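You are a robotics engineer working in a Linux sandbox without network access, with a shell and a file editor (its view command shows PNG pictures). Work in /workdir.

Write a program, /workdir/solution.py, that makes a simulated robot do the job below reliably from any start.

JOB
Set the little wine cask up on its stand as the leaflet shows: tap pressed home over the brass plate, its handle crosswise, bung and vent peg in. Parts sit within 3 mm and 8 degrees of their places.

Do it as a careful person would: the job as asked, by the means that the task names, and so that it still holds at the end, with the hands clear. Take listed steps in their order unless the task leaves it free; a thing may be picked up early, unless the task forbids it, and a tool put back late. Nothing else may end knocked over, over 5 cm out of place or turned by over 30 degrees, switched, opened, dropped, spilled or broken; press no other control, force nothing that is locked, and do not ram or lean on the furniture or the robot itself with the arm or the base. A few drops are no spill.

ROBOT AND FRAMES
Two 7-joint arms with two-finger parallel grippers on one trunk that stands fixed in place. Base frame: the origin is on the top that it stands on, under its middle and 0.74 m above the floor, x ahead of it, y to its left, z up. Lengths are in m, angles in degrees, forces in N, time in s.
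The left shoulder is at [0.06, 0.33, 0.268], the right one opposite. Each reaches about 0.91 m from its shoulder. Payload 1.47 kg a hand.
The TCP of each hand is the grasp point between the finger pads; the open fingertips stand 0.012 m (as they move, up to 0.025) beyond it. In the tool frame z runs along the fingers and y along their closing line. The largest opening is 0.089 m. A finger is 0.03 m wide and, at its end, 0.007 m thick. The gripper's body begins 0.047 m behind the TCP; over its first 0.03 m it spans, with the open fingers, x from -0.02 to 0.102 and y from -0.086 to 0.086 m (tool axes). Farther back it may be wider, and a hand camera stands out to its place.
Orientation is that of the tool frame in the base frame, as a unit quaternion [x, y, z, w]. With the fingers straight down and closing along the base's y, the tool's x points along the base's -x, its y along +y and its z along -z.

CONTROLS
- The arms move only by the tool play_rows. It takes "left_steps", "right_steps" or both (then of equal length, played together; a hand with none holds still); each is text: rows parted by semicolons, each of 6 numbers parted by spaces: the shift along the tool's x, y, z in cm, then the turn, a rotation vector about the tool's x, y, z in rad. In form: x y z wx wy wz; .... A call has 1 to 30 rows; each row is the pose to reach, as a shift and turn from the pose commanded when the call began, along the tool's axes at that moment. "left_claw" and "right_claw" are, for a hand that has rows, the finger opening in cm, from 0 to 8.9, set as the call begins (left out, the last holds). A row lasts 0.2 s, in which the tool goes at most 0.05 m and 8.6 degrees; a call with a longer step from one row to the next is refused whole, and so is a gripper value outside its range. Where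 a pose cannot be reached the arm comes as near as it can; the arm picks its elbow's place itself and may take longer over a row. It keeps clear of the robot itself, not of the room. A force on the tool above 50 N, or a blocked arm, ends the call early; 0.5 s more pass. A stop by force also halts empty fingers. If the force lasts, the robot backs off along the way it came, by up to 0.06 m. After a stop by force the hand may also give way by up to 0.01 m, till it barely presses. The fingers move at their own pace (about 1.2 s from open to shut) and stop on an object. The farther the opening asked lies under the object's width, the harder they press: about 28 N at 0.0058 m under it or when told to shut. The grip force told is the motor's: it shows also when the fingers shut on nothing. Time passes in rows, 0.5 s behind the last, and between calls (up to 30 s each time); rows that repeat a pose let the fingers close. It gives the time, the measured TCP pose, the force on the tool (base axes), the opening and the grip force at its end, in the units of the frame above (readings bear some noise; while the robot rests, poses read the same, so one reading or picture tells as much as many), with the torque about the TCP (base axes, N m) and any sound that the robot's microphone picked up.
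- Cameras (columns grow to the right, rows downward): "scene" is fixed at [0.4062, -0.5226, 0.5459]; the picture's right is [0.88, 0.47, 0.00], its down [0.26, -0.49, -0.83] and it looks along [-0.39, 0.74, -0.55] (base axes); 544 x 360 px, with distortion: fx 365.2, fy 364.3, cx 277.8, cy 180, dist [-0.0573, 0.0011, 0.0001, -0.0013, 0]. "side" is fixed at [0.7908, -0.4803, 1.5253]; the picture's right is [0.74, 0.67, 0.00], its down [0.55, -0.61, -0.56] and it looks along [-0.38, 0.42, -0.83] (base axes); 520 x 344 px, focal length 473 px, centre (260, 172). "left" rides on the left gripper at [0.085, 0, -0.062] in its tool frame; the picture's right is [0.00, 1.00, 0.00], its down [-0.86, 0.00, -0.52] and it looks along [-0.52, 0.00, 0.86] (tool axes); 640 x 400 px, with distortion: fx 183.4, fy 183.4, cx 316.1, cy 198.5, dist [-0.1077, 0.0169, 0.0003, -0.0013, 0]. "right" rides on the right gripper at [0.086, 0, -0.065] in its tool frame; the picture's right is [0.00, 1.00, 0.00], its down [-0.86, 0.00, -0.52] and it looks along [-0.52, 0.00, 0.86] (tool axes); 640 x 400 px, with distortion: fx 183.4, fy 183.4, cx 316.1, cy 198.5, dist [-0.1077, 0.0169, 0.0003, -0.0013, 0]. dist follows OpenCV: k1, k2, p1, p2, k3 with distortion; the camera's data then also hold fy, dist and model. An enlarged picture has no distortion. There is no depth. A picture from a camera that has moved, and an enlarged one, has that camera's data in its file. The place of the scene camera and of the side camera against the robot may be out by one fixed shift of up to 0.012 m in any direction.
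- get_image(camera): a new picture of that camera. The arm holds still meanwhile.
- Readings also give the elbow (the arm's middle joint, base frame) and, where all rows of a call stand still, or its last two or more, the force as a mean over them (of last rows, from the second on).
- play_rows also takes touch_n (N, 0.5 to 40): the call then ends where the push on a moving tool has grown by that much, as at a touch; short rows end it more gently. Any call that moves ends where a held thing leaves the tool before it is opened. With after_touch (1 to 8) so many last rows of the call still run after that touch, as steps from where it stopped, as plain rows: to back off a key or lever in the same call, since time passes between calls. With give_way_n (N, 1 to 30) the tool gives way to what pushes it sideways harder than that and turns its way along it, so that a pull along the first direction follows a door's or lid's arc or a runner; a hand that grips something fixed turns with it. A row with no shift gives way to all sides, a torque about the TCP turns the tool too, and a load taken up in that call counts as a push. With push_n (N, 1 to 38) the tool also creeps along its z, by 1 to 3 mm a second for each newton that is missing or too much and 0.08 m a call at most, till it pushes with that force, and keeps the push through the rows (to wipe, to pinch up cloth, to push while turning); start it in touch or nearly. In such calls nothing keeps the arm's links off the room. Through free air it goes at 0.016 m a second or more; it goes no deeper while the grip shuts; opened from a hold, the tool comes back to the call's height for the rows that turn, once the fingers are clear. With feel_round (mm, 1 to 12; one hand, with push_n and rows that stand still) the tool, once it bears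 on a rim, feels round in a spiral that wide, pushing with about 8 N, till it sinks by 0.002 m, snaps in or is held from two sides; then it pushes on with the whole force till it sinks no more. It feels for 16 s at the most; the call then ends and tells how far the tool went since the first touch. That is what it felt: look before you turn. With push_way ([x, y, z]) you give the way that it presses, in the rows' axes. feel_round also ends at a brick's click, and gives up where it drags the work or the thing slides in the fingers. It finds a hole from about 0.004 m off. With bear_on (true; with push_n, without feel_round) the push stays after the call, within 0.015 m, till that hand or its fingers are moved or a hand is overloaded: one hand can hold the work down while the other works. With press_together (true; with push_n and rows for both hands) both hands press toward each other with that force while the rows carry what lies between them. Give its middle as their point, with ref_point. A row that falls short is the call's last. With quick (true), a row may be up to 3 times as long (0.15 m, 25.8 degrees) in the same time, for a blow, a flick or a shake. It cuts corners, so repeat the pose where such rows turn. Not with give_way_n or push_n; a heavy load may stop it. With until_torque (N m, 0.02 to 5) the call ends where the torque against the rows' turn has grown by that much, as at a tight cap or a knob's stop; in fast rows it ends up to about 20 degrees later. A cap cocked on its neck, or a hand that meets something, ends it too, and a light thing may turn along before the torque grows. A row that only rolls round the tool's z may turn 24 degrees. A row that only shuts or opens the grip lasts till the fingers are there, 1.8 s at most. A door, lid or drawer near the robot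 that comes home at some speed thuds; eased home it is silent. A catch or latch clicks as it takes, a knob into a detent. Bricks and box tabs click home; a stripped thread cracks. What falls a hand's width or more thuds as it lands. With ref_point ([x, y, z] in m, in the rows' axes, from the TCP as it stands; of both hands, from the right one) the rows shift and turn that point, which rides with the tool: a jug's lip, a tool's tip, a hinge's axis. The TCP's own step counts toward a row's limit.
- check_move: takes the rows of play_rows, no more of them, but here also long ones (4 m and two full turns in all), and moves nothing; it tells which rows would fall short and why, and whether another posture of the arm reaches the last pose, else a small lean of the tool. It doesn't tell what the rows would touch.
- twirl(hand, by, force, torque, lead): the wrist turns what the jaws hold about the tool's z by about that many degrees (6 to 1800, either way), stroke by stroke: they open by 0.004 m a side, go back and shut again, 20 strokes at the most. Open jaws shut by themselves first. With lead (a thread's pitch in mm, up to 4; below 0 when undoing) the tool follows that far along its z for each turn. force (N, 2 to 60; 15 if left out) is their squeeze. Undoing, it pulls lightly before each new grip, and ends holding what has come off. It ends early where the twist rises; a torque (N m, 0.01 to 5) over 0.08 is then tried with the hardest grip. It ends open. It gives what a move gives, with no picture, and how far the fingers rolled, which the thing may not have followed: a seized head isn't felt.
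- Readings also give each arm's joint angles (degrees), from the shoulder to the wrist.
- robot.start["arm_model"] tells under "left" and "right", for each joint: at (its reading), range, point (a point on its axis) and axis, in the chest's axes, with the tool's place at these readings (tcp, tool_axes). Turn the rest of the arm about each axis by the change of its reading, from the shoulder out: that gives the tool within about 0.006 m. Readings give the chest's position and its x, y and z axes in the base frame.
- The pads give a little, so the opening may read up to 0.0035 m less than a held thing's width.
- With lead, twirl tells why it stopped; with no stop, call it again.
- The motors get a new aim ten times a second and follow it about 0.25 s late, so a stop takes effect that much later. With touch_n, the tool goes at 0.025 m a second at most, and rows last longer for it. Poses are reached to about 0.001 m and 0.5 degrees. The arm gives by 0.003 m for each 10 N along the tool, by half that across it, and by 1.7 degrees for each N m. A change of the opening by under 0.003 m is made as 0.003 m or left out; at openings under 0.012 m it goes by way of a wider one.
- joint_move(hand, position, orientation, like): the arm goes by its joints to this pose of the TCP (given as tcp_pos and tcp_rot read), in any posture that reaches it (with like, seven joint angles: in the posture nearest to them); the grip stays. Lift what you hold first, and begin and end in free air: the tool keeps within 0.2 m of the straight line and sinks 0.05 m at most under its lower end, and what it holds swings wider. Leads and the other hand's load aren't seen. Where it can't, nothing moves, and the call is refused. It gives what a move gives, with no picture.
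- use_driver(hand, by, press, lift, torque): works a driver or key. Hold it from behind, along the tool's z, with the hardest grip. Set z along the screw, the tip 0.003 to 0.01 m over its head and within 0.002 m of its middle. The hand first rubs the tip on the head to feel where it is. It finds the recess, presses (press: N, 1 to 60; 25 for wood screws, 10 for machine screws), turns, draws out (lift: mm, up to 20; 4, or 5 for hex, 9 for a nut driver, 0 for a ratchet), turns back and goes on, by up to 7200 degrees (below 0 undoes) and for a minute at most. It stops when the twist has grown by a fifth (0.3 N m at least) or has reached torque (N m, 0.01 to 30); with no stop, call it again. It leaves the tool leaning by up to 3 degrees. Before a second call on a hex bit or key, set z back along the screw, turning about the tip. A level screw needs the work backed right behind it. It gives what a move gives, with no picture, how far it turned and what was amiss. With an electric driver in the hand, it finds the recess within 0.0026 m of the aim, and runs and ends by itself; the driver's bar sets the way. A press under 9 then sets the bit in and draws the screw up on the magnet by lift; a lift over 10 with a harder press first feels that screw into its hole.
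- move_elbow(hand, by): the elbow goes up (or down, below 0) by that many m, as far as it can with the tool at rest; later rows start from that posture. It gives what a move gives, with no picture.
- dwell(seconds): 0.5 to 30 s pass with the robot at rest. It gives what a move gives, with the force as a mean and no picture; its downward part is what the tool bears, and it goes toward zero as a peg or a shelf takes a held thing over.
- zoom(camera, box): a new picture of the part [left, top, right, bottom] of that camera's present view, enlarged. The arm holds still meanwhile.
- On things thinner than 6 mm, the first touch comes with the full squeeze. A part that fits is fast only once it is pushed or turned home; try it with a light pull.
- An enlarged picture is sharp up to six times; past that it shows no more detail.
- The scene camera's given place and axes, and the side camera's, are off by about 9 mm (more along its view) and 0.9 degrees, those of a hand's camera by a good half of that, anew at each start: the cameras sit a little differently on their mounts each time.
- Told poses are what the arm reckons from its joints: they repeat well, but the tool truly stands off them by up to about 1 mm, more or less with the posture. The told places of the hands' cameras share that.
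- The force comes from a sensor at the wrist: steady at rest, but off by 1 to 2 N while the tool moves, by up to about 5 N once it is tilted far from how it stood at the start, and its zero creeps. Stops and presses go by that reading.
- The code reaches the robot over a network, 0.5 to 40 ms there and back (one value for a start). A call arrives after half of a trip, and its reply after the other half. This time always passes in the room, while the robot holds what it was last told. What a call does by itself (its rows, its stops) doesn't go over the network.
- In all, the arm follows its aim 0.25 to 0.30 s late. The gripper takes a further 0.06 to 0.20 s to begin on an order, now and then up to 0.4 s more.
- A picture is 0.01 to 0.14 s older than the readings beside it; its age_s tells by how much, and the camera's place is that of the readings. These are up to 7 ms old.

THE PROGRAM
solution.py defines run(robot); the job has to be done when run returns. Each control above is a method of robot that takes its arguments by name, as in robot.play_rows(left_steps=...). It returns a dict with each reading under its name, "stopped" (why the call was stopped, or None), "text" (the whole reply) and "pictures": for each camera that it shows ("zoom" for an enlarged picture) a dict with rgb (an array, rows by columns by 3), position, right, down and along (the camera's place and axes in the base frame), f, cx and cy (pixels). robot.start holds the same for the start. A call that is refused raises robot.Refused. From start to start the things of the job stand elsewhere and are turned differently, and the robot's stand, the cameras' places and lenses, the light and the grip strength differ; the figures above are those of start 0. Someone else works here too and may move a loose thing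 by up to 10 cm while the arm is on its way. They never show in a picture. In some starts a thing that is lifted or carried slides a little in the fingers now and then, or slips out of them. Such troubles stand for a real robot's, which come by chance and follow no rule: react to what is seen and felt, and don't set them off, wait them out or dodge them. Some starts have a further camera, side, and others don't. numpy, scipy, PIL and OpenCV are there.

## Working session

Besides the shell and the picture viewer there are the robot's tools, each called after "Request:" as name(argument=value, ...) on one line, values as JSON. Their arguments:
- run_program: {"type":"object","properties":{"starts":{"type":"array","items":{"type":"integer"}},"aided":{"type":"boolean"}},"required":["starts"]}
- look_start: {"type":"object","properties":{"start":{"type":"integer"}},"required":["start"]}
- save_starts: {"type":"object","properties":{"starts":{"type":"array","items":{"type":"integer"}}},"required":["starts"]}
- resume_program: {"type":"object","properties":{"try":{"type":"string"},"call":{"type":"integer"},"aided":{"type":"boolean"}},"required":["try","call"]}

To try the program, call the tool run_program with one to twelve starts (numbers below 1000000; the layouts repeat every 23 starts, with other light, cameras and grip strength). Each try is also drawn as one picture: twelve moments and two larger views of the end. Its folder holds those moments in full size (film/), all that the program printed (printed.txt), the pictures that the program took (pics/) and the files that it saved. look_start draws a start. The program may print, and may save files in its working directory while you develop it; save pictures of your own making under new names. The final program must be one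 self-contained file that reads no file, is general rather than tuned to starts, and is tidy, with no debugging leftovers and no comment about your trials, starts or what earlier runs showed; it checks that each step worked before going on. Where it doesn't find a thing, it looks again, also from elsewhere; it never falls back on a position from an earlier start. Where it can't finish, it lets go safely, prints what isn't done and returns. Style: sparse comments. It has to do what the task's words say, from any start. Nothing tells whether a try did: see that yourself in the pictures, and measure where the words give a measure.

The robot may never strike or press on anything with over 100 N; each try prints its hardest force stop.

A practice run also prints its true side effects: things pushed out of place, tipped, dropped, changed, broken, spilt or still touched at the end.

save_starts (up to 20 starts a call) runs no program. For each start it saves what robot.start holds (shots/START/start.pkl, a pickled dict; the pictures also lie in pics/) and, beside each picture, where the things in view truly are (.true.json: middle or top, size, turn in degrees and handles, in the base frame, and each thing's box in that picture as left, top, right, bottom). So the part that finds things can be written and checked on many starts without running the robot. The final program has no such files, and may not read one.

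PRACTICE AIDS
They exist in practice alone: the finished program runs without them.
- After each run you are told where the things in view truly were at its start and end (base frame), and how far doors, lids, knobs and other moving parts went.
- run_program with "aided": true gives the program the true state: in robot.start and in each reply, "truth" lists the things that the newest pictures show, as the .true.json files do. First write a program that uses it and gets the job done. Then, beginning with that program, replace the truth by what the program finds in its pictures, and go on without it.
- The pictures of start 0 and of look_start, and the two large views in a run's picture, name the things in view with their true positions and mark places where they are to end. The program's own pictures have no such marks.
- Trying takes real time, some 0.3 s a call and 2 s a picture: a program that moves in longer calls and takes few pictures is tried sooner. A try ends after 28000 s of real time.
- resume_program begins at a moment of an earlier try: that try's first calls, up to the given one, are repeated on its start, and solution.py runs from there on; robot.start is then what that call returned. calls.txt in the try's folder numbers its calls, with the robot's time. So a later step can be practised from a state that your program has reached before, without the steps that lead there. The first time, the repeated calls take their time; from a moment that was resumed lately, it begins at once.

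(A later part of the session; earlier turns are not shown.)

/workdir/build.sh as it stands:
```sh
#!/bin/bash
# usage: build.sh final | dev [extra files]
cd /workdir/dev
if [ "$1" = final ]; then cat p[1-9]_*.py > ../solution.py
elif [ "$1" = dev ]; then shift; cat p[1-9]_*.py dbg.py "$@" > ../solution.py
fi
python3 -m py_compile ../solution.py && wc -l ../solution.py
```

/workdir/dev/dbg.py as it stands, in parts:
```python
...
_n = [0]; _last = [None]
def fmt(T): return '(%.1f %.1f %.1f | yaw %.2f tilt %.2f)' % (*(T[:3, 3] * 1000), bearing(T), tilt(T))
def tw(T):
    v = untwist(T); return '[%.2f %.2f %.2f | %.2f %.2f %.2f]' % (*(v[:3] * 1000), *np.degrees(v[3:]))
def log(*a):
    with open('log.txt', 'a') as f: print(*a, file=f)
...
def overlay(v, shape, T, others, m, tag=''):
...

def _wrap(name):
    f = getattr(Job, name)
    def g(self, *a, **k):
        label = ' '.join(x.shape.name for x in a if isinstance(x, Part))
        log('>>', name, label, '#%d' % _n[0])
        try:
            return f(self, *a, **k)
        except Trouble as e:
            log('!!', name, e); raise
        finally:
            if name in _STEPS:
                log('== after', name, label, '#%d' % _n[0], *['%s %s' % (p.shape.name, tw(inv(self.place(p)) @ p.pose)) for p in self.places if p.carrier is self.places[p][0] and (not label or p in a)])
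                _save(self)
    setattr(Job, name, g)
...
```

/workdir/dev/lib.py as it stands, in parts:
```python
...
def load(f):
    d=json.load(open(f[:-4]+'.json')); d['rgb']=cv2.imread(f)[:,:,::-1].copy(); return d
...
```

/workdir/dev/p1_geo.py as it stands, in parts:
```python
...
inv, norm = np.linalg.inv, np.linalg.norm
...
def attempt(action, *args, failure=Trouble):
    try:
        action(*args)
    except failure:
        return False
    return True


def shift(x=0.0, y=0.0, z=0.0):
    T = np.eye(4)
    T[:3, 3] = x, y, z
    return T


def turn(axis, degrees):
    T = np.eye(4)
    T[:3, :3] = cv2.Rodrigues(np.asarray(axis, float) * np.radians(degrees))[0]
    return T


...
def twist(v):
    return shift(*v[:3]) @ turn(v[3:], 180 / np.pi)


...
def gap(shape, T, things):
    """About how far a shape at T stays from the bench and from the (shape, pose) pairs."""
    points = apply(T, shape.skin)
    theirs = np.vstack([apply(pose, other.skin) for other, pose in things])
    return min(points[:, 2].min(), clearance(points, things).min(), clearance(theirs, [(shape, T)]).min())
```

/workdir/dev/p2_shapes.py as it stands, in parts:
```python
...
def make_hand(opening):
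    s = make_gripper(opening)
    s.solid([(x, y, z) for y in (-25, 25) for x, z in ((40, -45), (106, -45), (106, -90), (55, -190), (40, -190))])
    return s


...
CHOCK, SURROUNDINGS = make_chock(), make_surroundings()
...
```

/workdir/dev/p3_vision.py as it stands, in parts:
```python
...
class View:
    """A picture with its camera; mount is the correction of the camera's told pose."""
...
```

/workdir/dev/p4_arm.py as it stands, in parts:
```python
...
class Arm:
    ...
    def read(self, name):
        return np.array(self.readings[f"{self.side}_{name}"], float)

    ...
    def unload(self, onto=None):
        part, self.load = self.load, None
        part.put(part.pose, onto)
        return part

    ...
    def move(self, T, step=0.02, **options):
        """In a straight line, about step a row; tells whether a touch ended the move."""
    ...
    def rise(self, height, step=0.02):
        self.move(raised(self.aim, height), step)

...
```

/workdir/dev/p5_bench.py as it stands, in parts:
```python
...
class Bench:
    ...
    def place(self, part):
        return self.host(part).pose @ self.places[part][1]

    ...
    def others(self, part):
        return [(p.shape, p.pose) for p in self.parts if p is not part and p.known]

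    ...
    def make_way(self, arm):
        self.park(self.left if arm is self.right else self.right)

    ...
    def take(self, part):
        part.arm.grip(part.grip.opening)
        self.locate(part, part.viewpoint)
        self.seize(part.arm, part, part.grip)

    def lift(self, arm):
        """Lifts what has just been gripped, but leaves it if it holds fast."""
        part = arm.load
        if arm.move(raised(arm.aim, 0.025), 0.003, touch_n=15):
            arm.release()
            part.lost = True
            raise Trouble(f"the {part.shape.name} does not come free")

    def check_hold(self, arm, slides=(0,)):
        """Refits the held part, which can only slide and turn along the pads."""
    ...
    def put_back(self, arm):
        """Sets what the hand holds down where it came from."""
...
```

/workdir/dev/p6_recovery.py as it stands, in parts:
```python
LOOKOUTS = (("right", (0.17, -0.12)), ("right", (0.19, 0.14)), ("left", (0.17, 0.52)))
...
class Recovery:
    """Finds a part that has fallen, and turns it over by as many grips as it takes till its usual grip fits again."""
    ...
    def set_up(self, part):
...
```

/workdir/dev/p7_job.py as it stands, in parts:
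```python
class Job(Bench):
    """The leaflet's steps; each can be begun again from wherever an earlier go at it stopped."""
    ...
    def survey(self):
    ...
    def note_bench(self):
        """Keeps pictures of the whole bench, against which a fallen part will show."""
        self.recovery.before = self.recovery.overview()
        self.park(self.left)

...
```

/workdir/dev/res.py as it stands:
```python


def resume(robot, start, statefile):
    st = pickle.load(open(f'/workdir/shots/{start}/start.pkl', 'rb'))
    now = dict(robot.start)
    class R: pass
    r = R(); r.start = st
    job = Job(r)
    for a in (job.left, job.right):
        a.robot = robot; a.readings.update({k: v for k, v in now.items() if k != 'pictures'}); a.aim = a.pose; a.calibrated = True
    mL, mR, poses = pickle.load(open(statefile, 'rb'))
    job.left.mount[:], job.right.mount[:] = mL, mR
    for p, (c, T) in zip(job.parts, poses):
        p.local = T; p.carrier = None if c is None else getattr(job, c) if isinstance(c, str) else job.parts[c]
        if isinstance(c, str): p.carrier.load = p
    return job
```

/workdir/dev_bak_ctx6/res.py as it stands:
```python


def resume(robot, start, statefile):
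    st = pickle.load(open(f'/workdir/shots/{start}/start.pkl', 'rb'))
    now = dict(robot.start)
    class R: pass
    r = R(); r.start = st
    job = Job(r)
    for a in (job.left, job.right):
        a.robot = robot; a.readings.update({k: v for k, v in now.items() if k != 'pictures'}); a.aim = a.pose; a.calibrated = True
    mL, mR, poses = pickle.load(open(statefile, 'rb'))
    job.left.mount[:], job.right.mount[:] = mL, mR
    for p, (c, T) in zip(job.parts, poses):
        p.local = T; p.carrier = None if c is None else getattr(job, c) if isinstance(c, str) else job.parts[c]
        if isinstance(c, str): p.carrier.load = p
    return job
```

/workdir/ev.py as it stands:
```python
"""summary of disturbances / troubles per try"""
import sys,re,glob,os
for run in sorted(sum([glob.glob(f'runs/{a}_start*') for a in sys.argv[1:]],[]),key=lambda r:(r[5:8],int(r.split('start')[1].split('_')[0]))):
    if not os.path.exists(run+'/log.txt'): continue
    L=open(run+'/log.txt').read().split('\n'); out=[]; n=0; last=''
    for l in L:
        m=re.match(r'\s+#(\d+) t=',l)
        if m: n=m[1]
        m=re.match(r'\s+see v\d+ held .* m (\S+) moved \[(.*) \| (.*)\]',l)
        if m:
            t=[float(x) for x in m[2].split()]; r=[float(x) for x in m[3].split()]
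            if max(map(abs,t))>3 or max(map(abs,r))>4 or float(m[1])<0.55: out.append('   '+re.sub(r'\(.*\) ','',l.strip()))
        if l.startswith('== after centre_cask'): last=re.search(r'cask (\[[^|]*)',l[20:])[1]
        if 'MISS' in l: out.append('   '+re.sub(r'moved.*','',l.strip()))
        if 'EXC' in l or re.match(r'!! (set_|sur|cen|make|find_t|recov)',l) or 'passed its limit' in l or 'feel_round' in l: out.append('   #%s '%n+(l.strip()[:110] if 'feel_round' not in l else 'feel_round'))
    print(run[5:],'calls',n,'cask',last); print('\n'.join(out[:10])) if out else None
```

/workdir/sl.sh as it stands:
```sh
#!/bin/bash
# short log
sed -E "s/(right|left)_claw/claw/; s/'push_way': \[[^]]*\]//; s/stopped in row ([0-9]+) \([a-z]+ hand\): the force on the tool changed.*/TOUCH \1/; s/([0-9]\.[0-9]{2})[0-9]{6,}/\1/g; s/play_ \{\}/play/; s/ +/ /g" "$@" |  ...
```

```bash
cd /workdir; cp -r dev dev_bak_ctx7 2>/dev/null; python3 - <<'EOF'
s=open('dev/dbg.py').read()
a=s.index("def _wrap(name):")
s=s[:a]+'''_go = Job.go
def go(self, arm, T):
    if self.base.known:
        g = gap(make_hand(round(arm.opening, 3)), T, self.others(arm.load))
        if g < 0.002: log('  GAP %.1f' % (g * 1000), arm.side, fmt(T))
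    return _go(self, arm, T)
Job.go = go
_tumbled = tumbled
def tumbled(views, shape, period, spot, radius, others, guesses):
    t0 = _time.process_time()
    T, m = _tumbled(views, shape, period, spot, radius, others, guesses)
    log('  tumbled', shape.name, 'views', [v.n for v in views], 'spot', spot * 1000, 'r %.0f' % (radius * 1000), '->', fmt(T), 'x-axis', T[:3, 0], 'm %.2f' % m, '%.1fs' % (_time.process_time() - t0))
    for v in views: overlay(v, shape, T, others, m)
    return T, m
_plans = Recovery.plans
def plans(self, part):
    t0 = _time.process_time()
    for arm, T, grip, station in _plans(self, part):
        log('  plan', arm.side, 'part', fmt(T), 'tool', fmt(T @ grip.pose), 'w %.0f' % (grip.width * 1000), 'station', fmt(station), 'tool', fmt(station @ grip.pose), '%.1fs' % (_time.process_time() - t0))
        yield arm, T, grip, station
    log('  no more plans %.1fs' % (_time.process_time() - t0))
Recovery.plans = plans

def _wrap(cls, name):
    f = getattr(cls, name)
    def g(self, *a, **k):
        label = ' '.join(x.shape.name for x in a if isinstance(x, Part))
        log('>>', name, label, '#%d' % _n[0])
        try:
            return f(self, *a, **k)
        except Trouble as e:
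            log('!!', name, e); raise
        finally:
            if name in _STEPS:
                log('== after', name, label, '#%d' % _n[0], *['%s %s' % (p.shape.name, tw(inv(self.place(p)) @ p.pose)) for p in self.places if p.carrier is self.places[p][0] and p.known and (not label or p in a)])
                _save(self)
    setattr(cls, name, g)
def _save(job):
    ix = lambda c: None if c is None else c.side if isinstance(c, Arm) else job.parts.index(c)
    pickle.dump(dict(mounts=(job.left.mount, job.right.mount), parts=[(ix(p.carrier), p.local, p.taken_from, p.lost) for p in job.parts],
                     fixtures=[T for _, T in job.fixtures], tap_home=job.tap_home,
                     before=[(v.picture, v.tool, v.opening) for v in job.recovery.before] if _n[0] and not _same(job) else _where[0]), open('state%d.pkl' % _n[0], 'wb'))
_seen, _where = [None], [None]
def _same(job):
    if job.recovery.before is _seen[0]: return True
    _seen[0], _where[0] = job.recovery.before, 'state%d.pkl' % _n[0]
    return False
_STEPS = ('survey', 'note_bench', 'set_on_base', 'make_room', 'set_tap', 'centre_cask', 'set_handle', 'set_plug')
for _name in _STEPS + ('take', 'lower', 'brace', 'insert_tap', 'drive_tap', 'feed', 'calibrate', 'search', 'put_back'):
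    _wrap(Job, _name)
for _name in ('find', 'pick_up', 'set_down', 'set_up', 'overview'):
    _wrap(Recovery, _name)
_cm = camera_mount
def camera_mount(*a):
    r = _cm(*a); log('  mount', tw(r[0]), fmt(r[1]), 'misfit %.2f' % (r[2] * 1000)); return r
'''
open('dev/dbg.py','w').write(s)
open('dev/res.py','w').write('''

def resume(robot, start, folder, n):
    st = pickle.load(open(f'/workdir/shots/{start}/start.pkl', 'rb'))
    now = dict(robot.start)
    class R: pass
    r = R(); r.start = st
    job = Job(r)
    for a in (job.left, job.right):
        a.robot = robot; a.readings.update({k: v for k, v in now.items() if k != 'pictures'}); a.aim = a.pose; a.calibrated = True
    S = pickle.load(open(f'{folder}/state{n}.pkl', 'rb'))
    job.left.mount[:], job.right.mount[:] = S['mounts']
    for p, (c, T, taken, lost) in zip(job.parts, S['parts']):
        p.local, p.taken_from, p.lost = T, taken, lost
        p.carrier = None if c is None else getattr(job, c) if isinstance(c, str) else job.parts[c]
        if isinstance(c, str): p.carrier.load, p.carrier.hold = p, p.grip
    job.fixtures += [(CHOCK, T) for T in S['fixtures'][1:]]
    job.tap_home = S['tap_home']
    before = S['before']
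    if isinstance(before, str): before = pickle.load(open(f'{folder}/{before}', 'rb'))['before']
    job.recovery.before = [View(p, getattr(job, side).mount, tool, opening) for (p, tool, opening), (side, _) in zip(before, LOOKOUTS)]
    _n[0] = n
    return job
''')
EOF
./build.sh dev
```

```text
1867 ../solution.py
```

Request:
run_program(starts=[101])

```text
start 101: the program ran to its end; ended at 531 s after 390 calls; force stops 0; side effects: none; picture: runs/027_start101/film.png
truly, at the start (base frame, m): cask stand base middle [0.267, 0.157, 0.01], turned 85.0 degrees; cask saddle middle [0.21, -0.12, 0.034], turned 90.0 degrees; cask saddle middle [0.14, -0.12, 0.034], turned 90.0 degrees; notched rail middle [0.293, -0.164, 0.01], turned 63.0 degrees; little wine cask middle [0.06, 0.15, 0.07], turned -180.0 degrees; tap handle middle [0.225, 0.42, 0.02], turned -180.0 degrees; wooden bung middle [0.225, 0.475, 0.018], turned 90.0 degrees; vent peg middle [0.225, 0.525, 0.019], turned 90.0 degrees; brass tap middle [0.225, 0.345, 0.022], turned -180.0 degrees
truly, at the end (base frame, m): cask stand base middle [0.264, 0.158, 0.01], turned 84.0 degrees; cask saddle middle [0.265, 0.173, 0.039], turned 174.0 degrees; cask saddle middle [0.257, 0.093, 0.039], turned 174.0 degrees; notched rail middle [0.26, 0.133, 0.037], turned 84.0 degrees; little wine cask middle [0.261, 0.133, 0.116], turned 174.0 degrees; tap handle middle [0.271, 0.229, 0.098], turned 174.0 degrees; wooden bung middle [0.261, 0.132, 0.155], turned 84.0 degrees; vent peg middle [0.261, 0.132, 0.169], turned 84.0 degrees; brass tap middle [0.268, 0.209, 0.075], turned 174.0 degrees
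```

```bash
cd /workdir; python3 ev.py 027; cat runs/027_start101/printed.txt | head; grep -E "GAP|^==|^!!|MISS|spot" runs/027_start101/log.txt | ./sl.sh
```

```text
027_start101 calls 390 cask [-0.34 -0.06 -0.09 
   MISS v036 rack (189.7 -120.6 0.4 | yaw -89.34 tilt 0.16) m 0.50 
   MISS v038 rack (145.2 -120.4 0.1 | yaw -89.22 tilt 0.01) m 0.43 
   #137 feel_round
   see v255 held handle m 0.81 moved [-2.40 0.40 -3.79 | -0.14 -1.45 0.01] fit121
 spot v003 base (268.6 161.3 -4.6 | yaw 85.17 tilt 0.23) 0.87 (23.4 55.8 0.4 | yaw -105.68 tilt 0.04) 0.57 (163.4 -100.1 -0.6 | yaw 179.27 tilt 0.21) 0.51 (56.3 234.9 -1.1 | yaw 80.74 tilt 0.02) 0.48 -> 4
 spot v027 tray (224.1 445.0 0.0 | yaw 90.15 tilt 0.01) 0.99 (224.1 526.0 -0.0 | yaw 89.87 tilt 0.00) 0.69 (223.9 366.6 0.0 | yaw 89.82 tilt 0.00) 0.69 (386.7 435.6 0.0 | yaw 90.13 tilt 0.01) 0.60 -> 4
 spot v034 rack (201.4 -120.3 0.0 | yaw 90.48 tilt 0.01) 0.62 (253.9 -134.8 0.0 | yaw 64.33 tilt 0.01) 0.40 (308.5 -199.8 0.0 | yaw 90.05 tilt 0.01) 0.32 (144.2 -120.9 -0.0 | yaw 90.99 tilt 0.01) 0.52 -> 2
 MISS v036 rack (189.7 -120.6 0.4 | yaw -89.34 tilt 0.16) m 0.50 moved [0.20 -11.73 0.37 | 0.17 0.02 0.18] fit23
 MISS v038 rack (145.2 -120.4 0.1 | yaw -89.22 tilt 0.01) m 0.43 moved [-0.54 0.99 0.07 | 0.01 0.00 -0.20] fit25
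 spot v040 rack (174.8 -119.5 -0.0 | yaw 90.57 tilt 0.01) 0.82 (172.7 -67.1 -0.0 | yaw 93.76 tilt 0.00) 0.43 (174.2 -171.7 -0.0 | yaw 88.75 tilt 0.01) 0.41 (246.2 -151.8 -0.0 | yaw 63.31 tilt 0.01) 0.44 -> 1
 spot v046 rail (293.6 -164.0 -0.0 | yaw 63.98 tilt 0.00) 0.91 (272.5 -207.2 0.0 | yaw 63.86 tilt 0.00) 0.50 (314.2 -122.0 0.0 | yaw 63.77 tilt 0.00) 0.59 (363.9 109.5 -0.0 | yaw 90.95 tilt 0.02) 0.58 -> 4
 spot v053 cask (59.3 148.4 57.8 | yaw 90.69 tilt 0.04) 0.80 (186.1 235.2 58.0 | yaw 2.61 tilt 0.03) 0.38 (118.4 141.2 58.0 | yaw 81.70 tilt 0.03) 0.40 (9.7 206.6 58.0 | yaw 84.43 tilt 0.01) 0.43 -> 1
== after survey #57
== after note_bench #69
== after set_on_base saddle #95 saddle [0.51 -0.22 0.03 | -0.18 -0.20 0.20]
== after set_on_base saddle #121 saddle [0.38 -0.63 0.01 | 0.08 -0.15 0.36]
== after set_on_base rail #145 rail [-1.11 1.31 -0.25 | 0.97 0.07 0.12]
== after make_room #145 saddle [0.51 -0.22 0.03 | -0.18 -0.20 0.20] saddle [0.38 -0.63 0.01 | 0.08 -0.15 0.36] rail [-1.11 1.31 -0.25 | 0.97 0.07 0.12]
== after set_on_base cask #168 cask [-0.97 0.01 -0.23 | -0.07 0.01 -0.15]
== after note_bench #179 saddle [0.51 -0.22 0.03 | -0.18 -0.20 0.20] saddle [0.38 -0.63 0.01 | 0.08 -0.15 0.36] rail [-1.11 1.31 -0.25 | 0.97 0.07 0.12] cask [-0.97 0.01 -0.23 | -0.07 0.01 -0.15]
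== after set_tap #229 saddle [0.51 -0.22 0.03 | -0.18 -0.20 0.20] saddle [0.38 -0.63 0.01 | 0.08 -0.15 0.36] rail [-1.11 1.31 -0.25 | 0.97 0.07 0.12] cask [-0.45 0.12 -0.31 | -0.14 -0.01 -0.15] tap [0.32 -0.06 -0.04 | 2.10 0.70 0.
== after centre_cask #237 saddle [0.51 -0.22 0.03 | -0.18 -0.20 0.20] saddle [0.38 -0.63 0.01 | 0.08 -0.15 0.36] rail [-1.11 1.31 -0.25 | 0.97 0.07 0.12] cask [-1.29 -0.09 -0.21 | -0.18 0.30 0.31] tap [0.32 -0.06 -0.04 | 2.10 0.70
== after set_handle #271 saddle [0.51 -0.22 0.03 | -0.18 -0.20 0.20] saddle [0.38 -0.63 0.01 | 0.08 -0.15 0.36] rail [-1.11 1.31 -0.25 | 0.97 0.07 0.12] cask [-0.70 0.34 -0.04 | -0.18 0.55 -0.03] tap [0.10 0.07 0.18 | 2.17 0.29 -0
== after set_plug bung #321 bung [-0.44 -0.63 0.44 | -0.15 -0.06 0.00]
== after set_plug vent peg #364 vent peg [-0.13 -0.00 -0.06 | -0.02 -0.03 0.00]
== after set_handle #371 saddle [0.51 -0.22 0.03 | -0.18 -0.20 0.20] saddle [0.38 -0.63 0.01 | 0.08 -0.15 0.36] rail [-1.11 1.31 -0.25 | 0.97 0.07 0.12] cask [-1.10 0.89 0.12 | 0.66 0.54 -0.12] tap [0.10 0.07 0.18 | 2.17 0.29 -0.1
== after centre_cask #390 saddle [0.51 -0.22 0.03 | -0.18 -0.20 0.20] saddle [0.38 -0.63 0.01 | 0.08 -0.15 0.36] rail [-1.11 1.31 -0.25 | 0.97 0.07 0.12] cask [-0.34 -0.06 -0.09 | 0.02 -0.18 0.35] tap [0.10 0.07 0.18 | 2.17 0.29 -
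```

View /workdir/runs/027_start101/film.png

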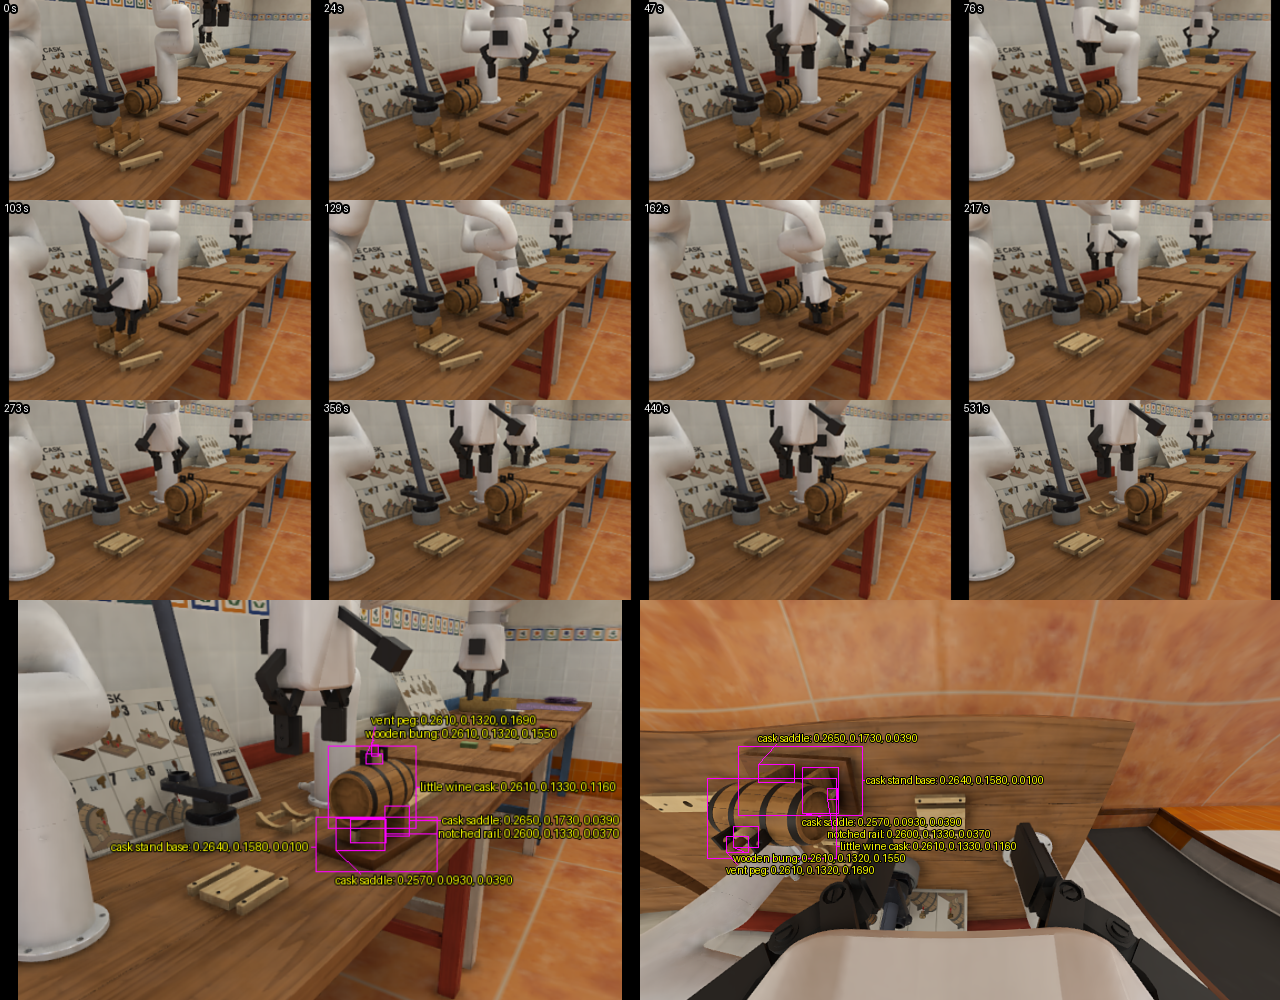

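```bash
cd /workdir; awk '/>> set_on_base rail/,/== after set_on_base rail/' runs/027_start101/log.txt | ./sl.sh; echo; awk '/== after set_handle #371/,0' runs/027_start101/log.txt | ./sl.sh
```

```text
>> set_on_base rail #121
>> take rail #121
 #122 t=164.8 r play_ {'claw': 2.6} (261.4 91.5 117.0 | yaw -4.68 tilt 168.48) F [ 0.3 -0.2 0.3] M [ 0.04 0.06 -0.01] op 26.4/0N 
 #123 t=168.0 r joint {} (293.4 -164.3 128.5 | yaw 64.19 tilt 171.95) F [ 0.2 -0.1 -0.4] M [ 0.01 0.03 -0.01] op 26.4/0N [ 19. -24. 19. 155. 5. 54. -31.]
 see v124 rail (293.1 -164.0 -0.2 | yaw 63.97 tilt 0.06) m 0.93 moved [0.10 0.18 -0.07 | -0.00 -0.02 -0.03] fit63
 #125 t=169.3 r play (292.8 -163.8 78.6 | yaw 64.03 tilt 171.95) F [ 0. -0.2 -0.3] M [ 0.01 0.01 -0.02] op 26.4/0N 
 #126 t=172.1 r play_ {'touch_n': 5} (293.1 -164.1 29.0 | yaw 64.03 tilt 171.95) F [ 0.2 -0.4 0.2] M [ 0.06 0.03 -0.01] op 26.4/0N 
 #127 t=173.7 r play_ {'claw': 0} (293.1 -164.1 29.0 | yaw 64.03 tilt 171.95) F [ 0.2 -0.2 0.1] M [ 0.02 0.03 -0.01] op 12.0/28N 
 #128 t=176.1 r play_ {'touch_n': 15} (292.7 -164.0 53.7 | yaw 64.03 tilt 171.95) F [ 0.2 -0.4 -0.5] M [ 0.05 0.03 -0.01] op 12.0/28N 
 #129 t=177.5 r play (293.0 -163.8 122.5 | yaw 64.03 tilt 171.95) F [ 0.4 -0.6 -0.6] M [ 0.08 0.06 -0.02] op 12.0/28N 
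 #130 t=180.0 r joint {} (264.1 130.7 121.7 | yaw 85.10 tilt 171.89) F [ 0.1 -0.3 -0.5] M [ 0.03 0.02 -0.01] op 12.0/28N [ 47. 20. 23. 109. -12. 60. -10.]
 #131 t=181.6 r play (263.3 131.5 120.5 | yaw 85.10 tilt 171.89) F [-0.1 -0.4 -0.3] M [ 0.06 -0.01 -0.01] op 12.0/28N 
 see v132 held rail (263.9 130.9 91.0 | yaw 85.60 tilt 0.12) m 0.82 moved [-0.63 -0.47 -0.30 | 0.34 0.13 0.45] fit64
 see v133 base (267.1 156.7 -0.3 | yaw 85.07 tilt 0.15) m 0.77 moved [0.47 -1.15 0.24 | 0.02 -0.06 -0.13] fit68
>> lower rail #133
 #134 t=184.0 r play_ {'touch_n': 5} (264.7 132.2 88.7 | yaw 84.62 tilt 171.98) F [-0.2 -0.3 -0.4] M [ 0.04 -0.04 0. ] op 12.0/28N 
 #135 t=186.8 r play_ {'touch_n': 3} (264.6 132.4 75.5 | yaw 84.62 tilt 171.98) F [-0.1 -0.7 -0.5] M [ 0.09 -0.03 -0.01] op 12.0/28N TOUCH 12
 see v136 held rail (265.3 131.9 45.9 | yaw 85.33 tilt 0.14) m 0.88 moved [0.11 -0.14 -0.10 | 0.02 0.07 0.23] fit69
 #137 t=205.3 r play_ {'push_n': 10, 'feel_round': 2, } (260.1 131.8 55.7 | yaw 83.29 tilt 172.21) F [ 0.2 -3.2 7.8] M [-0.04 0.08 0.14] op 12.0/28N 
 see v138 held rail (260.9 130.9 26.4 | yaw 84.12 tilt 0.20) m 0.87 moved [-0.54 0.05 0.38 | 0.07 0.23 0.07] fit70
 #139 t=206.6 r play (259.9 131.9 55.7 | yaw 83.70 tilt 172.21) F [-0.1 0.9 3.3] M [-0.05 0.03 -0.04] op 12.0/28N 
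 #140 t=207.8 r play (260.0 131.8 55.7 | yaw 83.78 tilt 172.21) F [-0.1 0.6 3.2] M [-0.04 0.04 -0.03] op 12.0/28N 
 #141 t=209.0 r play (259.8 131.7 55.7 | yaw 83.78 tilt 172.21) F [2. 0.6 2.3] M [0.01 0.01 0.01] op 12.0/28N 
 #142 t=210.4 r play_ {'claw': 2.6} (259.3 130.9 54.0 | yaw 83.78 tilt 171.97) F [ 0.3 -0.4 -0.5] M [ 0.04 0.05 -0.03] op 26.4/0N 
 #143 t=212.0 r play (259.2 130.8 154.0 | yaw 83.79 tilt 172.13) F [ 0.4 -0.6 -0.5] M [ 0.06 0.05 -0.03] op 26.4/0N 
 see v144 base (263.5 157.6 -0.2 | yaw 84.37 tilt 0.13) m 0.72 moved [0.58 3.76 0.13 | 0.03 -0.03 -0.70] fit71
 see v145 rail (259.5 131.7 26.5 | yaw 84.49 tilt 0.85) m 0.99 moved [0.30 -2.93 -0.01 | 0.97 -0.03 0.58] fit72
== after set_on_base rail #145 rail [-1.11 1.31 -0.25 | 0.97 0.07 0.12]
```

```bash
cd /workdir; cat mont.py; ls runs/027_start101 | head -30; ls runs/027_start101/pics | sed -n 8,24p
```

```text
import sys,numpy as np
from PIL import Image
def mont(ims,cols,scale=1.0,out='m.png'):
    ims=[Image.open(i).convert('RGB') if isinstance(i,str) else (Image.fromarray(i) if isinstance(i,np.ndarray) else i) for i in ims]
    ims=[i.resize((int(i.width*scale),int(i.height*scale)),Image.LANCZOS) for i in ims]
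    w=max(i.width for i in ims);h=max(i.height for i in ims)
    M=Image.new('RGB',(w*cols,h*((len(ims)+cols-1)//cols)))
    for k,i in enumerate(ims): M.paste(i,(k%cols*w,k//cols*h))
    M.save(out)
if __name__=='__main__':
    mont(sys.argv[4:],int(sys.argv[2]),float(sys.argv[3]),sys.argv[1])
calls.txt
film
film.png
fits.pkl
log.txt
pics
printed.txt
solution.py
state121.pkl
state145.pkl
state168.pkl
state179.pkl
state229.pkl
state237.pkl
state271.pkl
state321.pkl
state364.pkl
state371.pkl
state390.pkl
state57.pkl
state69.pkl
state95.pkl
v029.jpg
v031.jpg
v036.jpg
v038.jpg
v042.jpg
v044.jpg
v048.jpg
v050.jpg
000_side.png
004_right.json
004_right.png
007_zoom.json
007_zoom.png
009_zoom.json
009_zoom.png
012_zoom.json
012_zoom.png
014_zoom.json
014_zoom.png
023_zoom.json
023_zoom.png
027_zoom.json
027_zoom.png
030_zoom.json
030_zoom.png
```

```bash
cd /workdir; sed -n '/== after set_handle  #371/,$p' runs/027_start101/log.txt | ./sl.sh; python3 mont.py m.png 2 1 runs/027_start101/v133.jpg runs/027_start101/v136.jpg runs/027_start101/v042.jpg runs/027_start101/pics/035_right.png
```

```text
== after set_handle #371 saddle [0.51 -0.22 0.03 | -0.18 -0.20 0.20] saddle [0.38 -0.63 0.01 | 0.08 -0.15 0.36] rail [-1.11 1.31 -0.25 | 0.97 0.07 0.12] cask [-1.10 0.89 0.12 | 0.66 0.54 -0.12] tap [0.10 0.07 0.18 | 2.17 0.29 -0.1
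>> centre_cask #371
 #372 t=508.6 l play (274.3 236.5 226.5 | yaw 59.33 tilt 180.00) F [-0.6 0.6 -0.3] M [-0.09 -0.07 0.01] op 30.0/0N 
 #373 t=510.1 l joint {} (287.1 419.3 238.5 | yaw 74.03 tilt 177.13) F [-0.3 0.5 -0.3] M [-0.09 -0.05 0.01] op 30.0/0N [ 47. -30. -50. 132. 158. -68. -97.]
 #374 t=511.9 l joint {} (300.3 600.4 249.6 | yaw 90.16 tilt 179.84) F [-0.6 0.6 -0.3] M [-0.09 -0.09 0.01] op 30.0/0N [ 67. -30. -92. 106. 149. -75. -106.]
 #375 t=513.6 r joint {} (260.0 133.7 241.1 | yaw -5.50 tilt 179.08) F [0.5 0.6 0.2] M [-0.08 0.08 -0.01] op 64.8/0N [ 35. 8. 34. 106. -5. 68. 76.]
 see v376 cask (260.9 131.0 104.0 | yaw 84.96 tilt 0.41) m 0.82 moved [-0.52 -1.32 -0.02 | -0.86 -0.40 0.56] fit150
 see v377 base (263.2 157.7 -0.1 | yaw 84.54 tilt 0.18) m 0.87 moved [0.23 0.13 -0.02 | -0.00 0.02 0.03] fit151
>> take cask #377
 #378 t=515.4 r play_ {'claw': 7.8} (260.7 132.7 240.9 | yaw -5.62 tilt 179.43) F [0.6 0. 0.1] M [-0.01 0.08 -0.02] op 77.7/0N 
 #379 t=516.2 r play (260.4 131.1 240.7 | yaw -5.04 tilt 179.74) F [ 0.9 -0.2 0.2] M [ 0.02 0.13 -0.03] op 77.7/0N 
 see v380 cask (260.3 130.9 103.4 | yaw 84.97 tilt 0.47) m 0.82 moved [-0.13 0.58 -0.62 | 0.00 0.13 0.01] fit152
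 #381 t=517.4 r play (259.8 131.3 210.7 | yaw -5.16 tilt 179.77) F [0.5 0. 0.1] M [-0.01 0.08 -0.03] op 77.7/0N 
 #382 t=519.4 r play_ {'touch_n': 5} (260.4 131.4 180.4 | yaw -5.16 tilt 179.74) F [ 0.7 -0.2 0.4] M [ 0.03 0.1 -0.03] op 77.7/0N 
 #383 t=521.5 r play_ {'claw': 0} (260.2 131.6 180.9 | yaw -5.16 tilt 179.43) F [1. 0.8 0.5] M [-0.03 0.08 -0.04] op 54.0/27N 
 #384 t=524.3 r play (261.0 133.2 181.2 | yaw -5.04 tilt 179.84) F [-0.3 -0.6 -2.2] M [ 0.06 0.04 -0.01] op 54.0/28N 
 #385 t=525.7 r play_ {'claw': 7.8} (260.5 132.9 181.6 | yaw -5.62 tilt 179.84) F [ 0.3 -0.4 0.3] M [ 0.05 0.05 -0.02] op 77.7/0N 
 #386 t=526.9 r play (260.5 132.6 241.8 | yaw -5.62 tilt 179.84) F [ 0.7 -0.1 0.2] M [ 0.01 0.11 -0.03] op 77.7/0N 
 #387 t=527.7 r play (260.6 132.9 240.4 | yaw -5.04 tilt 179.84) F [ 0.5 -0.2 0.1] M [ 0.03 0.07 -0.03] op 77.7/0N 
 see v388 cask (260.6 132.3 103.9 | yaw 84.95 tilt 0.22) m 0.83 moved [-0.82 0.16 0.19 | -0.04 -0.25 -0.01] fit153
 see v389 base (263.3 157.4 -0.0 | yaw 84.60 tilt 0.19) m 0.84 moved [-0.33 -0.07 0.06 | -0.01 0.01 0.05] fit154
 #390 t=530.6 r joint {} (330.2 -149.8 250.3 | yaw -0.23 tilt 179.89) F [ 0.8 -0.1 0.3] M [ 0.01 0.13 -0.02] op 77.7/0N [ 18. -30. 13. 140. 7. 69. 27.]
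== after centre_cask #390 saddle [0.51 -0.22 0.03 | -0.18 -0.20 0.20] saddle [0.38 -0.63 0.01 | 0.08 -0.15 0.36] rail [-1.11 1.31 -0.25 | 0.97 0.07 0.12] cask [-0.34 -0.06 -0.09 | 0.02 -0.18 0.35] tap [0.10 0.07 0.18 | 2.17 0.29 -
>> put_back #390
>> put_back #390Traceback (most recent call last):
  File "/workdir/mont.py", line 11, in <module>
    mont(sys.argv[4:],int(sys.argv[2]),float(sys.argv[3]),sys.argv[1])
    ~~~~^^^^^^^^^^^^^^^^^^^^^^^^^^^^^^^^^^^^^^^^^^^^^^^^^^^^^^^^^^^^^^
  File "/workdir/mont.py", line 4, in mont
    ims=[Image.open(i).convert('RGB') if isinstance(i,str) else (Image.fromarray(i) if isinstance(i,np.ndarray) else i) for i in ims]
         ~~~~~~~~~~^^^
    fp = builtins.open(filename, "rb")
FileNotFoundError: [Errno 2] No such file or directory: 'runs/027_start101/pics/035_right.png'
```

View /workdir/m.png

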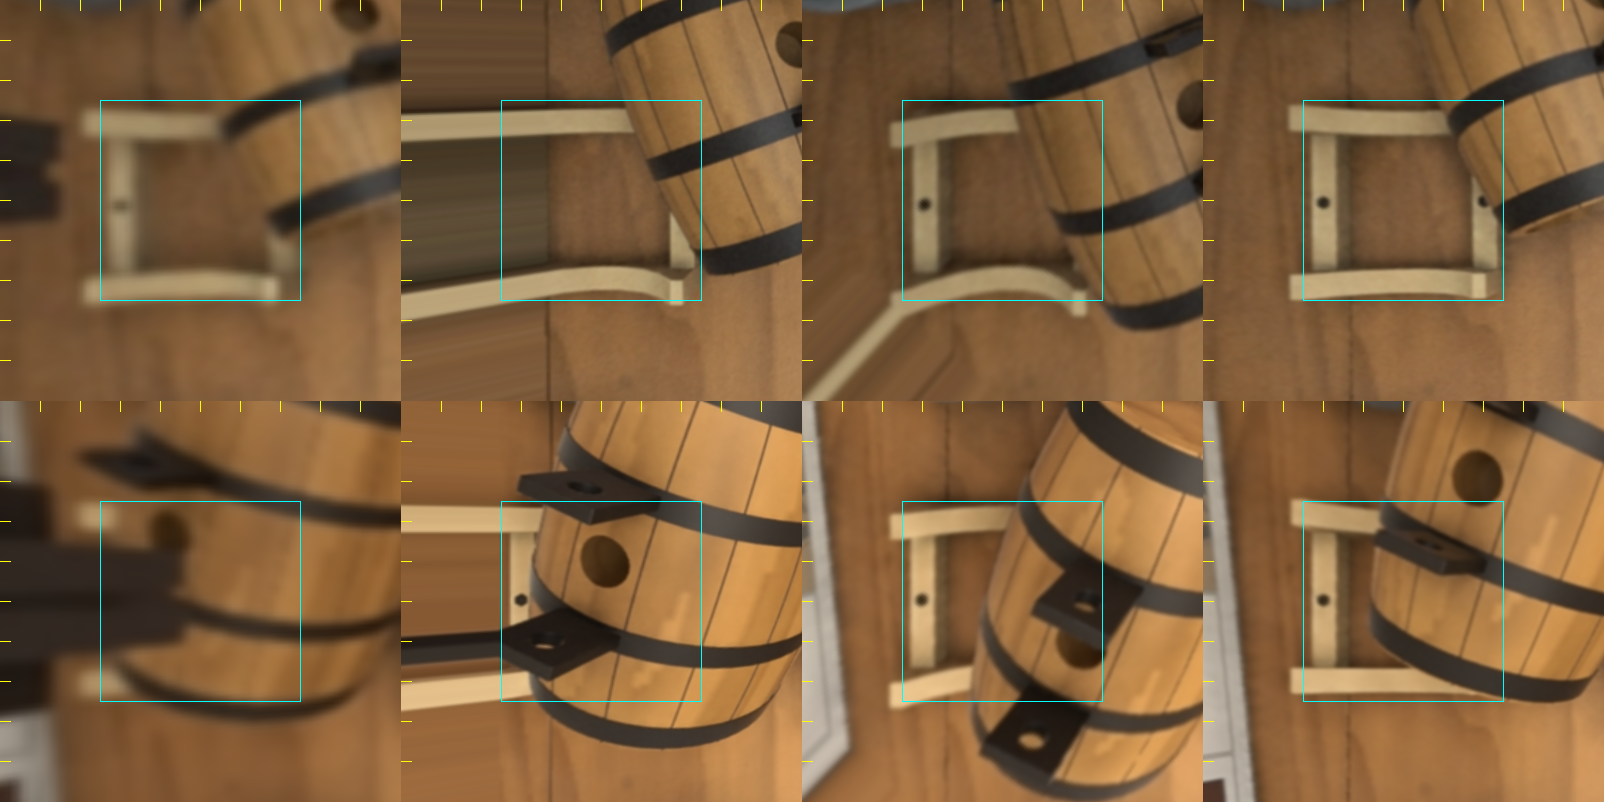

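```bash
cd /workdir; ls runs/027_start101/pics | grep right.png | head; python3 mont.py m.png 2 1 runs/027_start101/v133.jpg runs/027_start101/v136.jpg runs/027_start101/v042.jpg runs/027_start101/v036.jpg
```

```text
000_right.png
004_right.png
042_right.png
049_right.png
056_right.png
064_right.png
074_right.png
077_right.png
202_right.png
205_right.png
```

View /workdir/m.png

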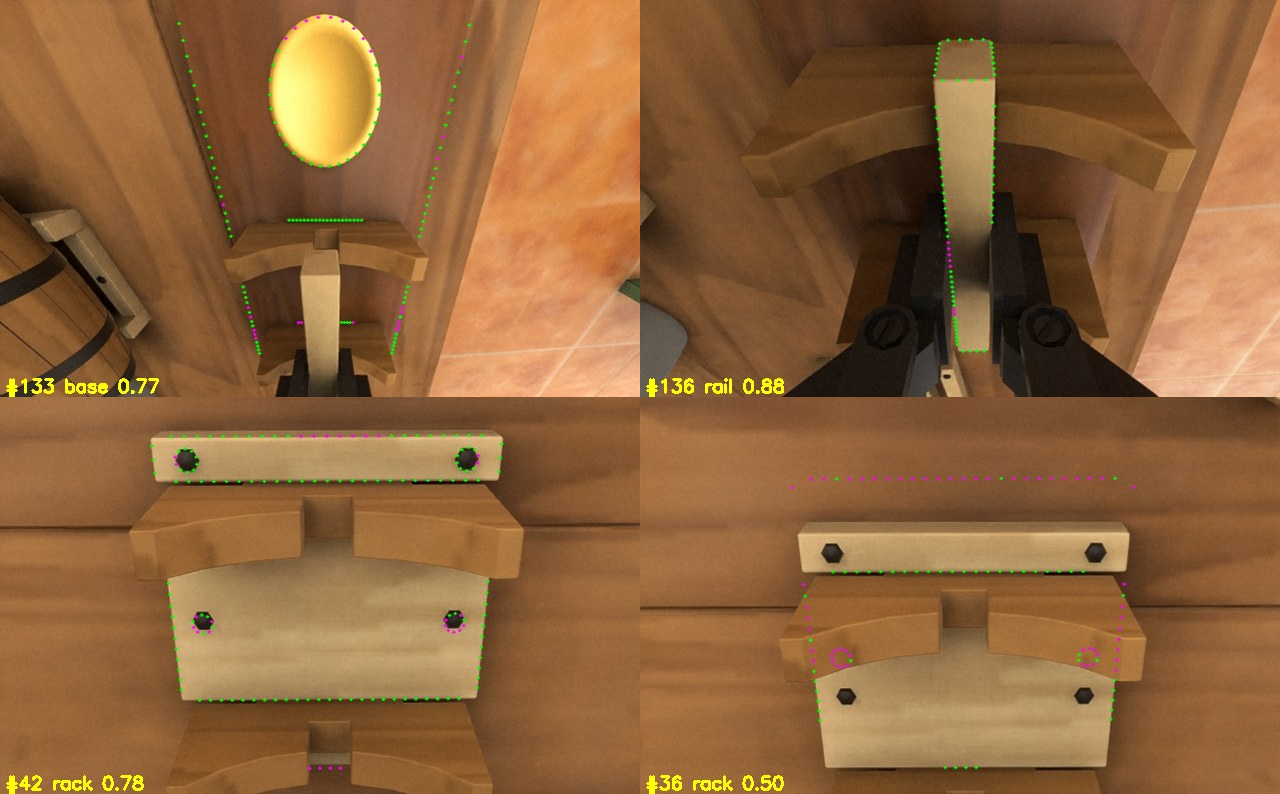

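```bash
cd /workdir; cat > dev/e21.py <<'EOF'


# experiment: staged drops, then recovery
import traceback, os, json
def truth_of(job, part):
    key = {'saddle': 'saddle', 'rail': 'rail', 'cask': 'wine', 'tap': 'brass tap', 'handle': 'handle', 'bung': 'bung', 'vent peg': 'peg'}[part.shape.name]
    return [(np.round(np.array(t['centre']) * 1000, 1).tolist(), t.get('yaw'), t.get('tilt')) for t in job.left.readings.get('truth', []) if key in t.get('name', '')]
def stage_drop(job, part, rng, transit):
    arm = part.arm
    job.make_way(arm); job.take(part); job.lift(arm); arm.rise(rng.uniform(0.0, 0.06))
    if transit:
        goal = job.place(part) if arm is job.right else shift(0.24, 0.3, 0)
        T = shift(*rng.uniform(0.2, 0.7) * (goal - part.pose)[:2, 3]) @ arm.aim @ turn(Z, rng.uniform(-40, 20))
        attempt(job.go, arm, T)
    arm.move(shift(*rng.normal(0, 0.004, 2)) @ arm.aim @ twist(np.r_[0, 0, 0, np.radians(rng.normal(0, 5, 3))]))
    hold = arm.hold; arm.unload(); part.lost = True
    arm.grip(min(0.088, hold.width + 0.02)); log('DROPPED', part.shape.name, 'transit' if transit else 'above', fmt(part.pose))
    _save(job)
def recover_test(job, part):
    t0, n0 = job.left.readings['time'], _n[0]
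    try:
        job.recovery.set_up(part)
        job.take(part); job.lift(part.arm); job.check_hold(part.arm)
        job.put_back(part.arm); part.lost = False
        log('RESULT ok', part.shape.name, 'calls %d-%d' % (n0, _n[0]), '%.0fs' % (job.left.readings['time'] - t0))
    except Trouble as e:
        log('RESULT fail', part.shape.name, 'calls %d-%d' % (n0, _n[0]), e, truth_of(job, part))
        for arm in job.left, job.right:
            if arm.load: attempt(job.put_back, arm)
    except Exception:
        log('RESULT crash', part.shape.name, 'calls %d-%d' % (n0, _n[0]), traceback.format_exc())
def run(robot):
    job = Job(robot)
    job.survey(); job.note_bench()
    rng = np.random.default_rng(int.from_bytes(os.urandom(4), 'little'))
    for name in json.load(open('/workdir/dev/which.json')):
        part = job.saddles[int(name[-1])] if name.startswith('saddle') else getattr(job, name)
        try: stage_drop(job, part, rng, rng.random() < 0.5)
        except Trouble as e:
            log('skip', part.shape.name, e)
            if not part.lost: continue
        recover_test(job, part)
        job.parts = [p for p in job.parts]
EOF
echo '["saddle0","rail","tap"]' > dev/which.json; ./build.sh dev e21.py
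```

```text
1910 ../solution.py
```

Request:
run_program(starts=[3,14], aided=true)

```text
start 3: the program ran to its end; ended at 833 s after 419 calls; force stops 0; side effects: none; picture: runs/028_start3/film.png
truly, at the start (base frame, m): cask stand base middle [0.241, 0.168, 0.01], turned 62.0 degrees; cask saddle middle [0.21, -0.12, 0.034], turned 90.0 degrees; cask saddle middle [0.14, -0.12, 0.034], turned 90.0 degrees; notched rail middle [0.262, -0.074, 0.01], turned 85.0 degrees; little wine cask middle [0.06, 0.15, 0.07], turned -180.0 degrees; tap handle middle [0.225, 0.42, 0.02], turned -180.0 degrees; wooden bung middle [0.225, 0.475, 0.018], turned 90.0 degrees; vent peg middle [0.225, 0.525, 0.019], turned 90.0 degrees; brass tap middle [0.225, 0.345, 0.022], turned -180.0 degrees
truly, at the end (base frame, m): cask stand base middle [0.241, 0.168, 0.01], turned 62.0 degrees; cask saddle middle [0.325, -0.18, 0.034], turned -180.0 degrees; cask saddle middle [0.14, -0.12, 0.034], turned 90.0 degrees; notched rail middle [0.326, -0.081, 0.01], turned 0.0 degrees; little wine cask middle [0.06, 0.15, 0.07], turned -180.0 degrees; tap handle middle [0.225, 0.42, 0.02], turned -180.0 degrees; wooden bung middle [0.225, 0.475, 0.018], turned 90.0 degrees; vent peg middle [0.225, 0.525, 0.019], turned 90.0 degrees; brass tap middle [0.207, 0.376, 0.019], turned 59.0 degrees; leaflet middle [-0.198, 0.244, 0.133], turned 88.0 degrees

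start 14: the program ran to its end; ended at 893 s after 405 calls; force stops 0; side effects: none; picture: runs/028_start14/film.png
truly, at the start (base frame, m): cask stand base middle [0.168, 0.109, 0.01], turned 78.0 degrees; cask saddle middle [0.16, -0.12, 0.034], turned 90.0 degrees; cask saddle middle [0.09, -0.12, 0.034], turned 90.0 degrees; notched rail middle [0.242, -0.092, 0.01], turned 110.0 degrees; little wine cask middle [0.01, 0.15, 0.07], turned -180.0 degrees; tap handle middle [0.175, 0.42, 0.02], turned -180.0 degrees; wooden bung middle [0.175, 0.475, 0.018], turned 90.0 degrees; vent peg middle [0.175, 0.525, 0.019], turned 90.0 degrees; brass tap middle [0.175, 0.345, 0.022], turned -180.0 degrees
truly, at the end (base frame, m): cask stand base middle [0.168, 0.109, 0.01], turned 78.0 degrees; cask saddle middle [0.255, -0.219, 0.034], turned -180.0 degrees; cask saddle middle [0.09, -0.12, 0.034], turned 90.0 degrees; notched rail middle [0.248, -0.093, 0.006], turned 104.0 degrees; little wine cask middle [0.01, 0.15, 0.07], turned -180.0 degrees; tap handle middle [0.175, 0.42, 0.02], turned -180.0 degrees; wooden bung middle [0.175, 0.475, 0.018], turned 90.0 degrees; vent peg middle [0.175, 0.525, 0.019], turned 90.0 degrees; brass tap middle [0.254, 0.381, 0.009], turned 8.0 degrees
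```

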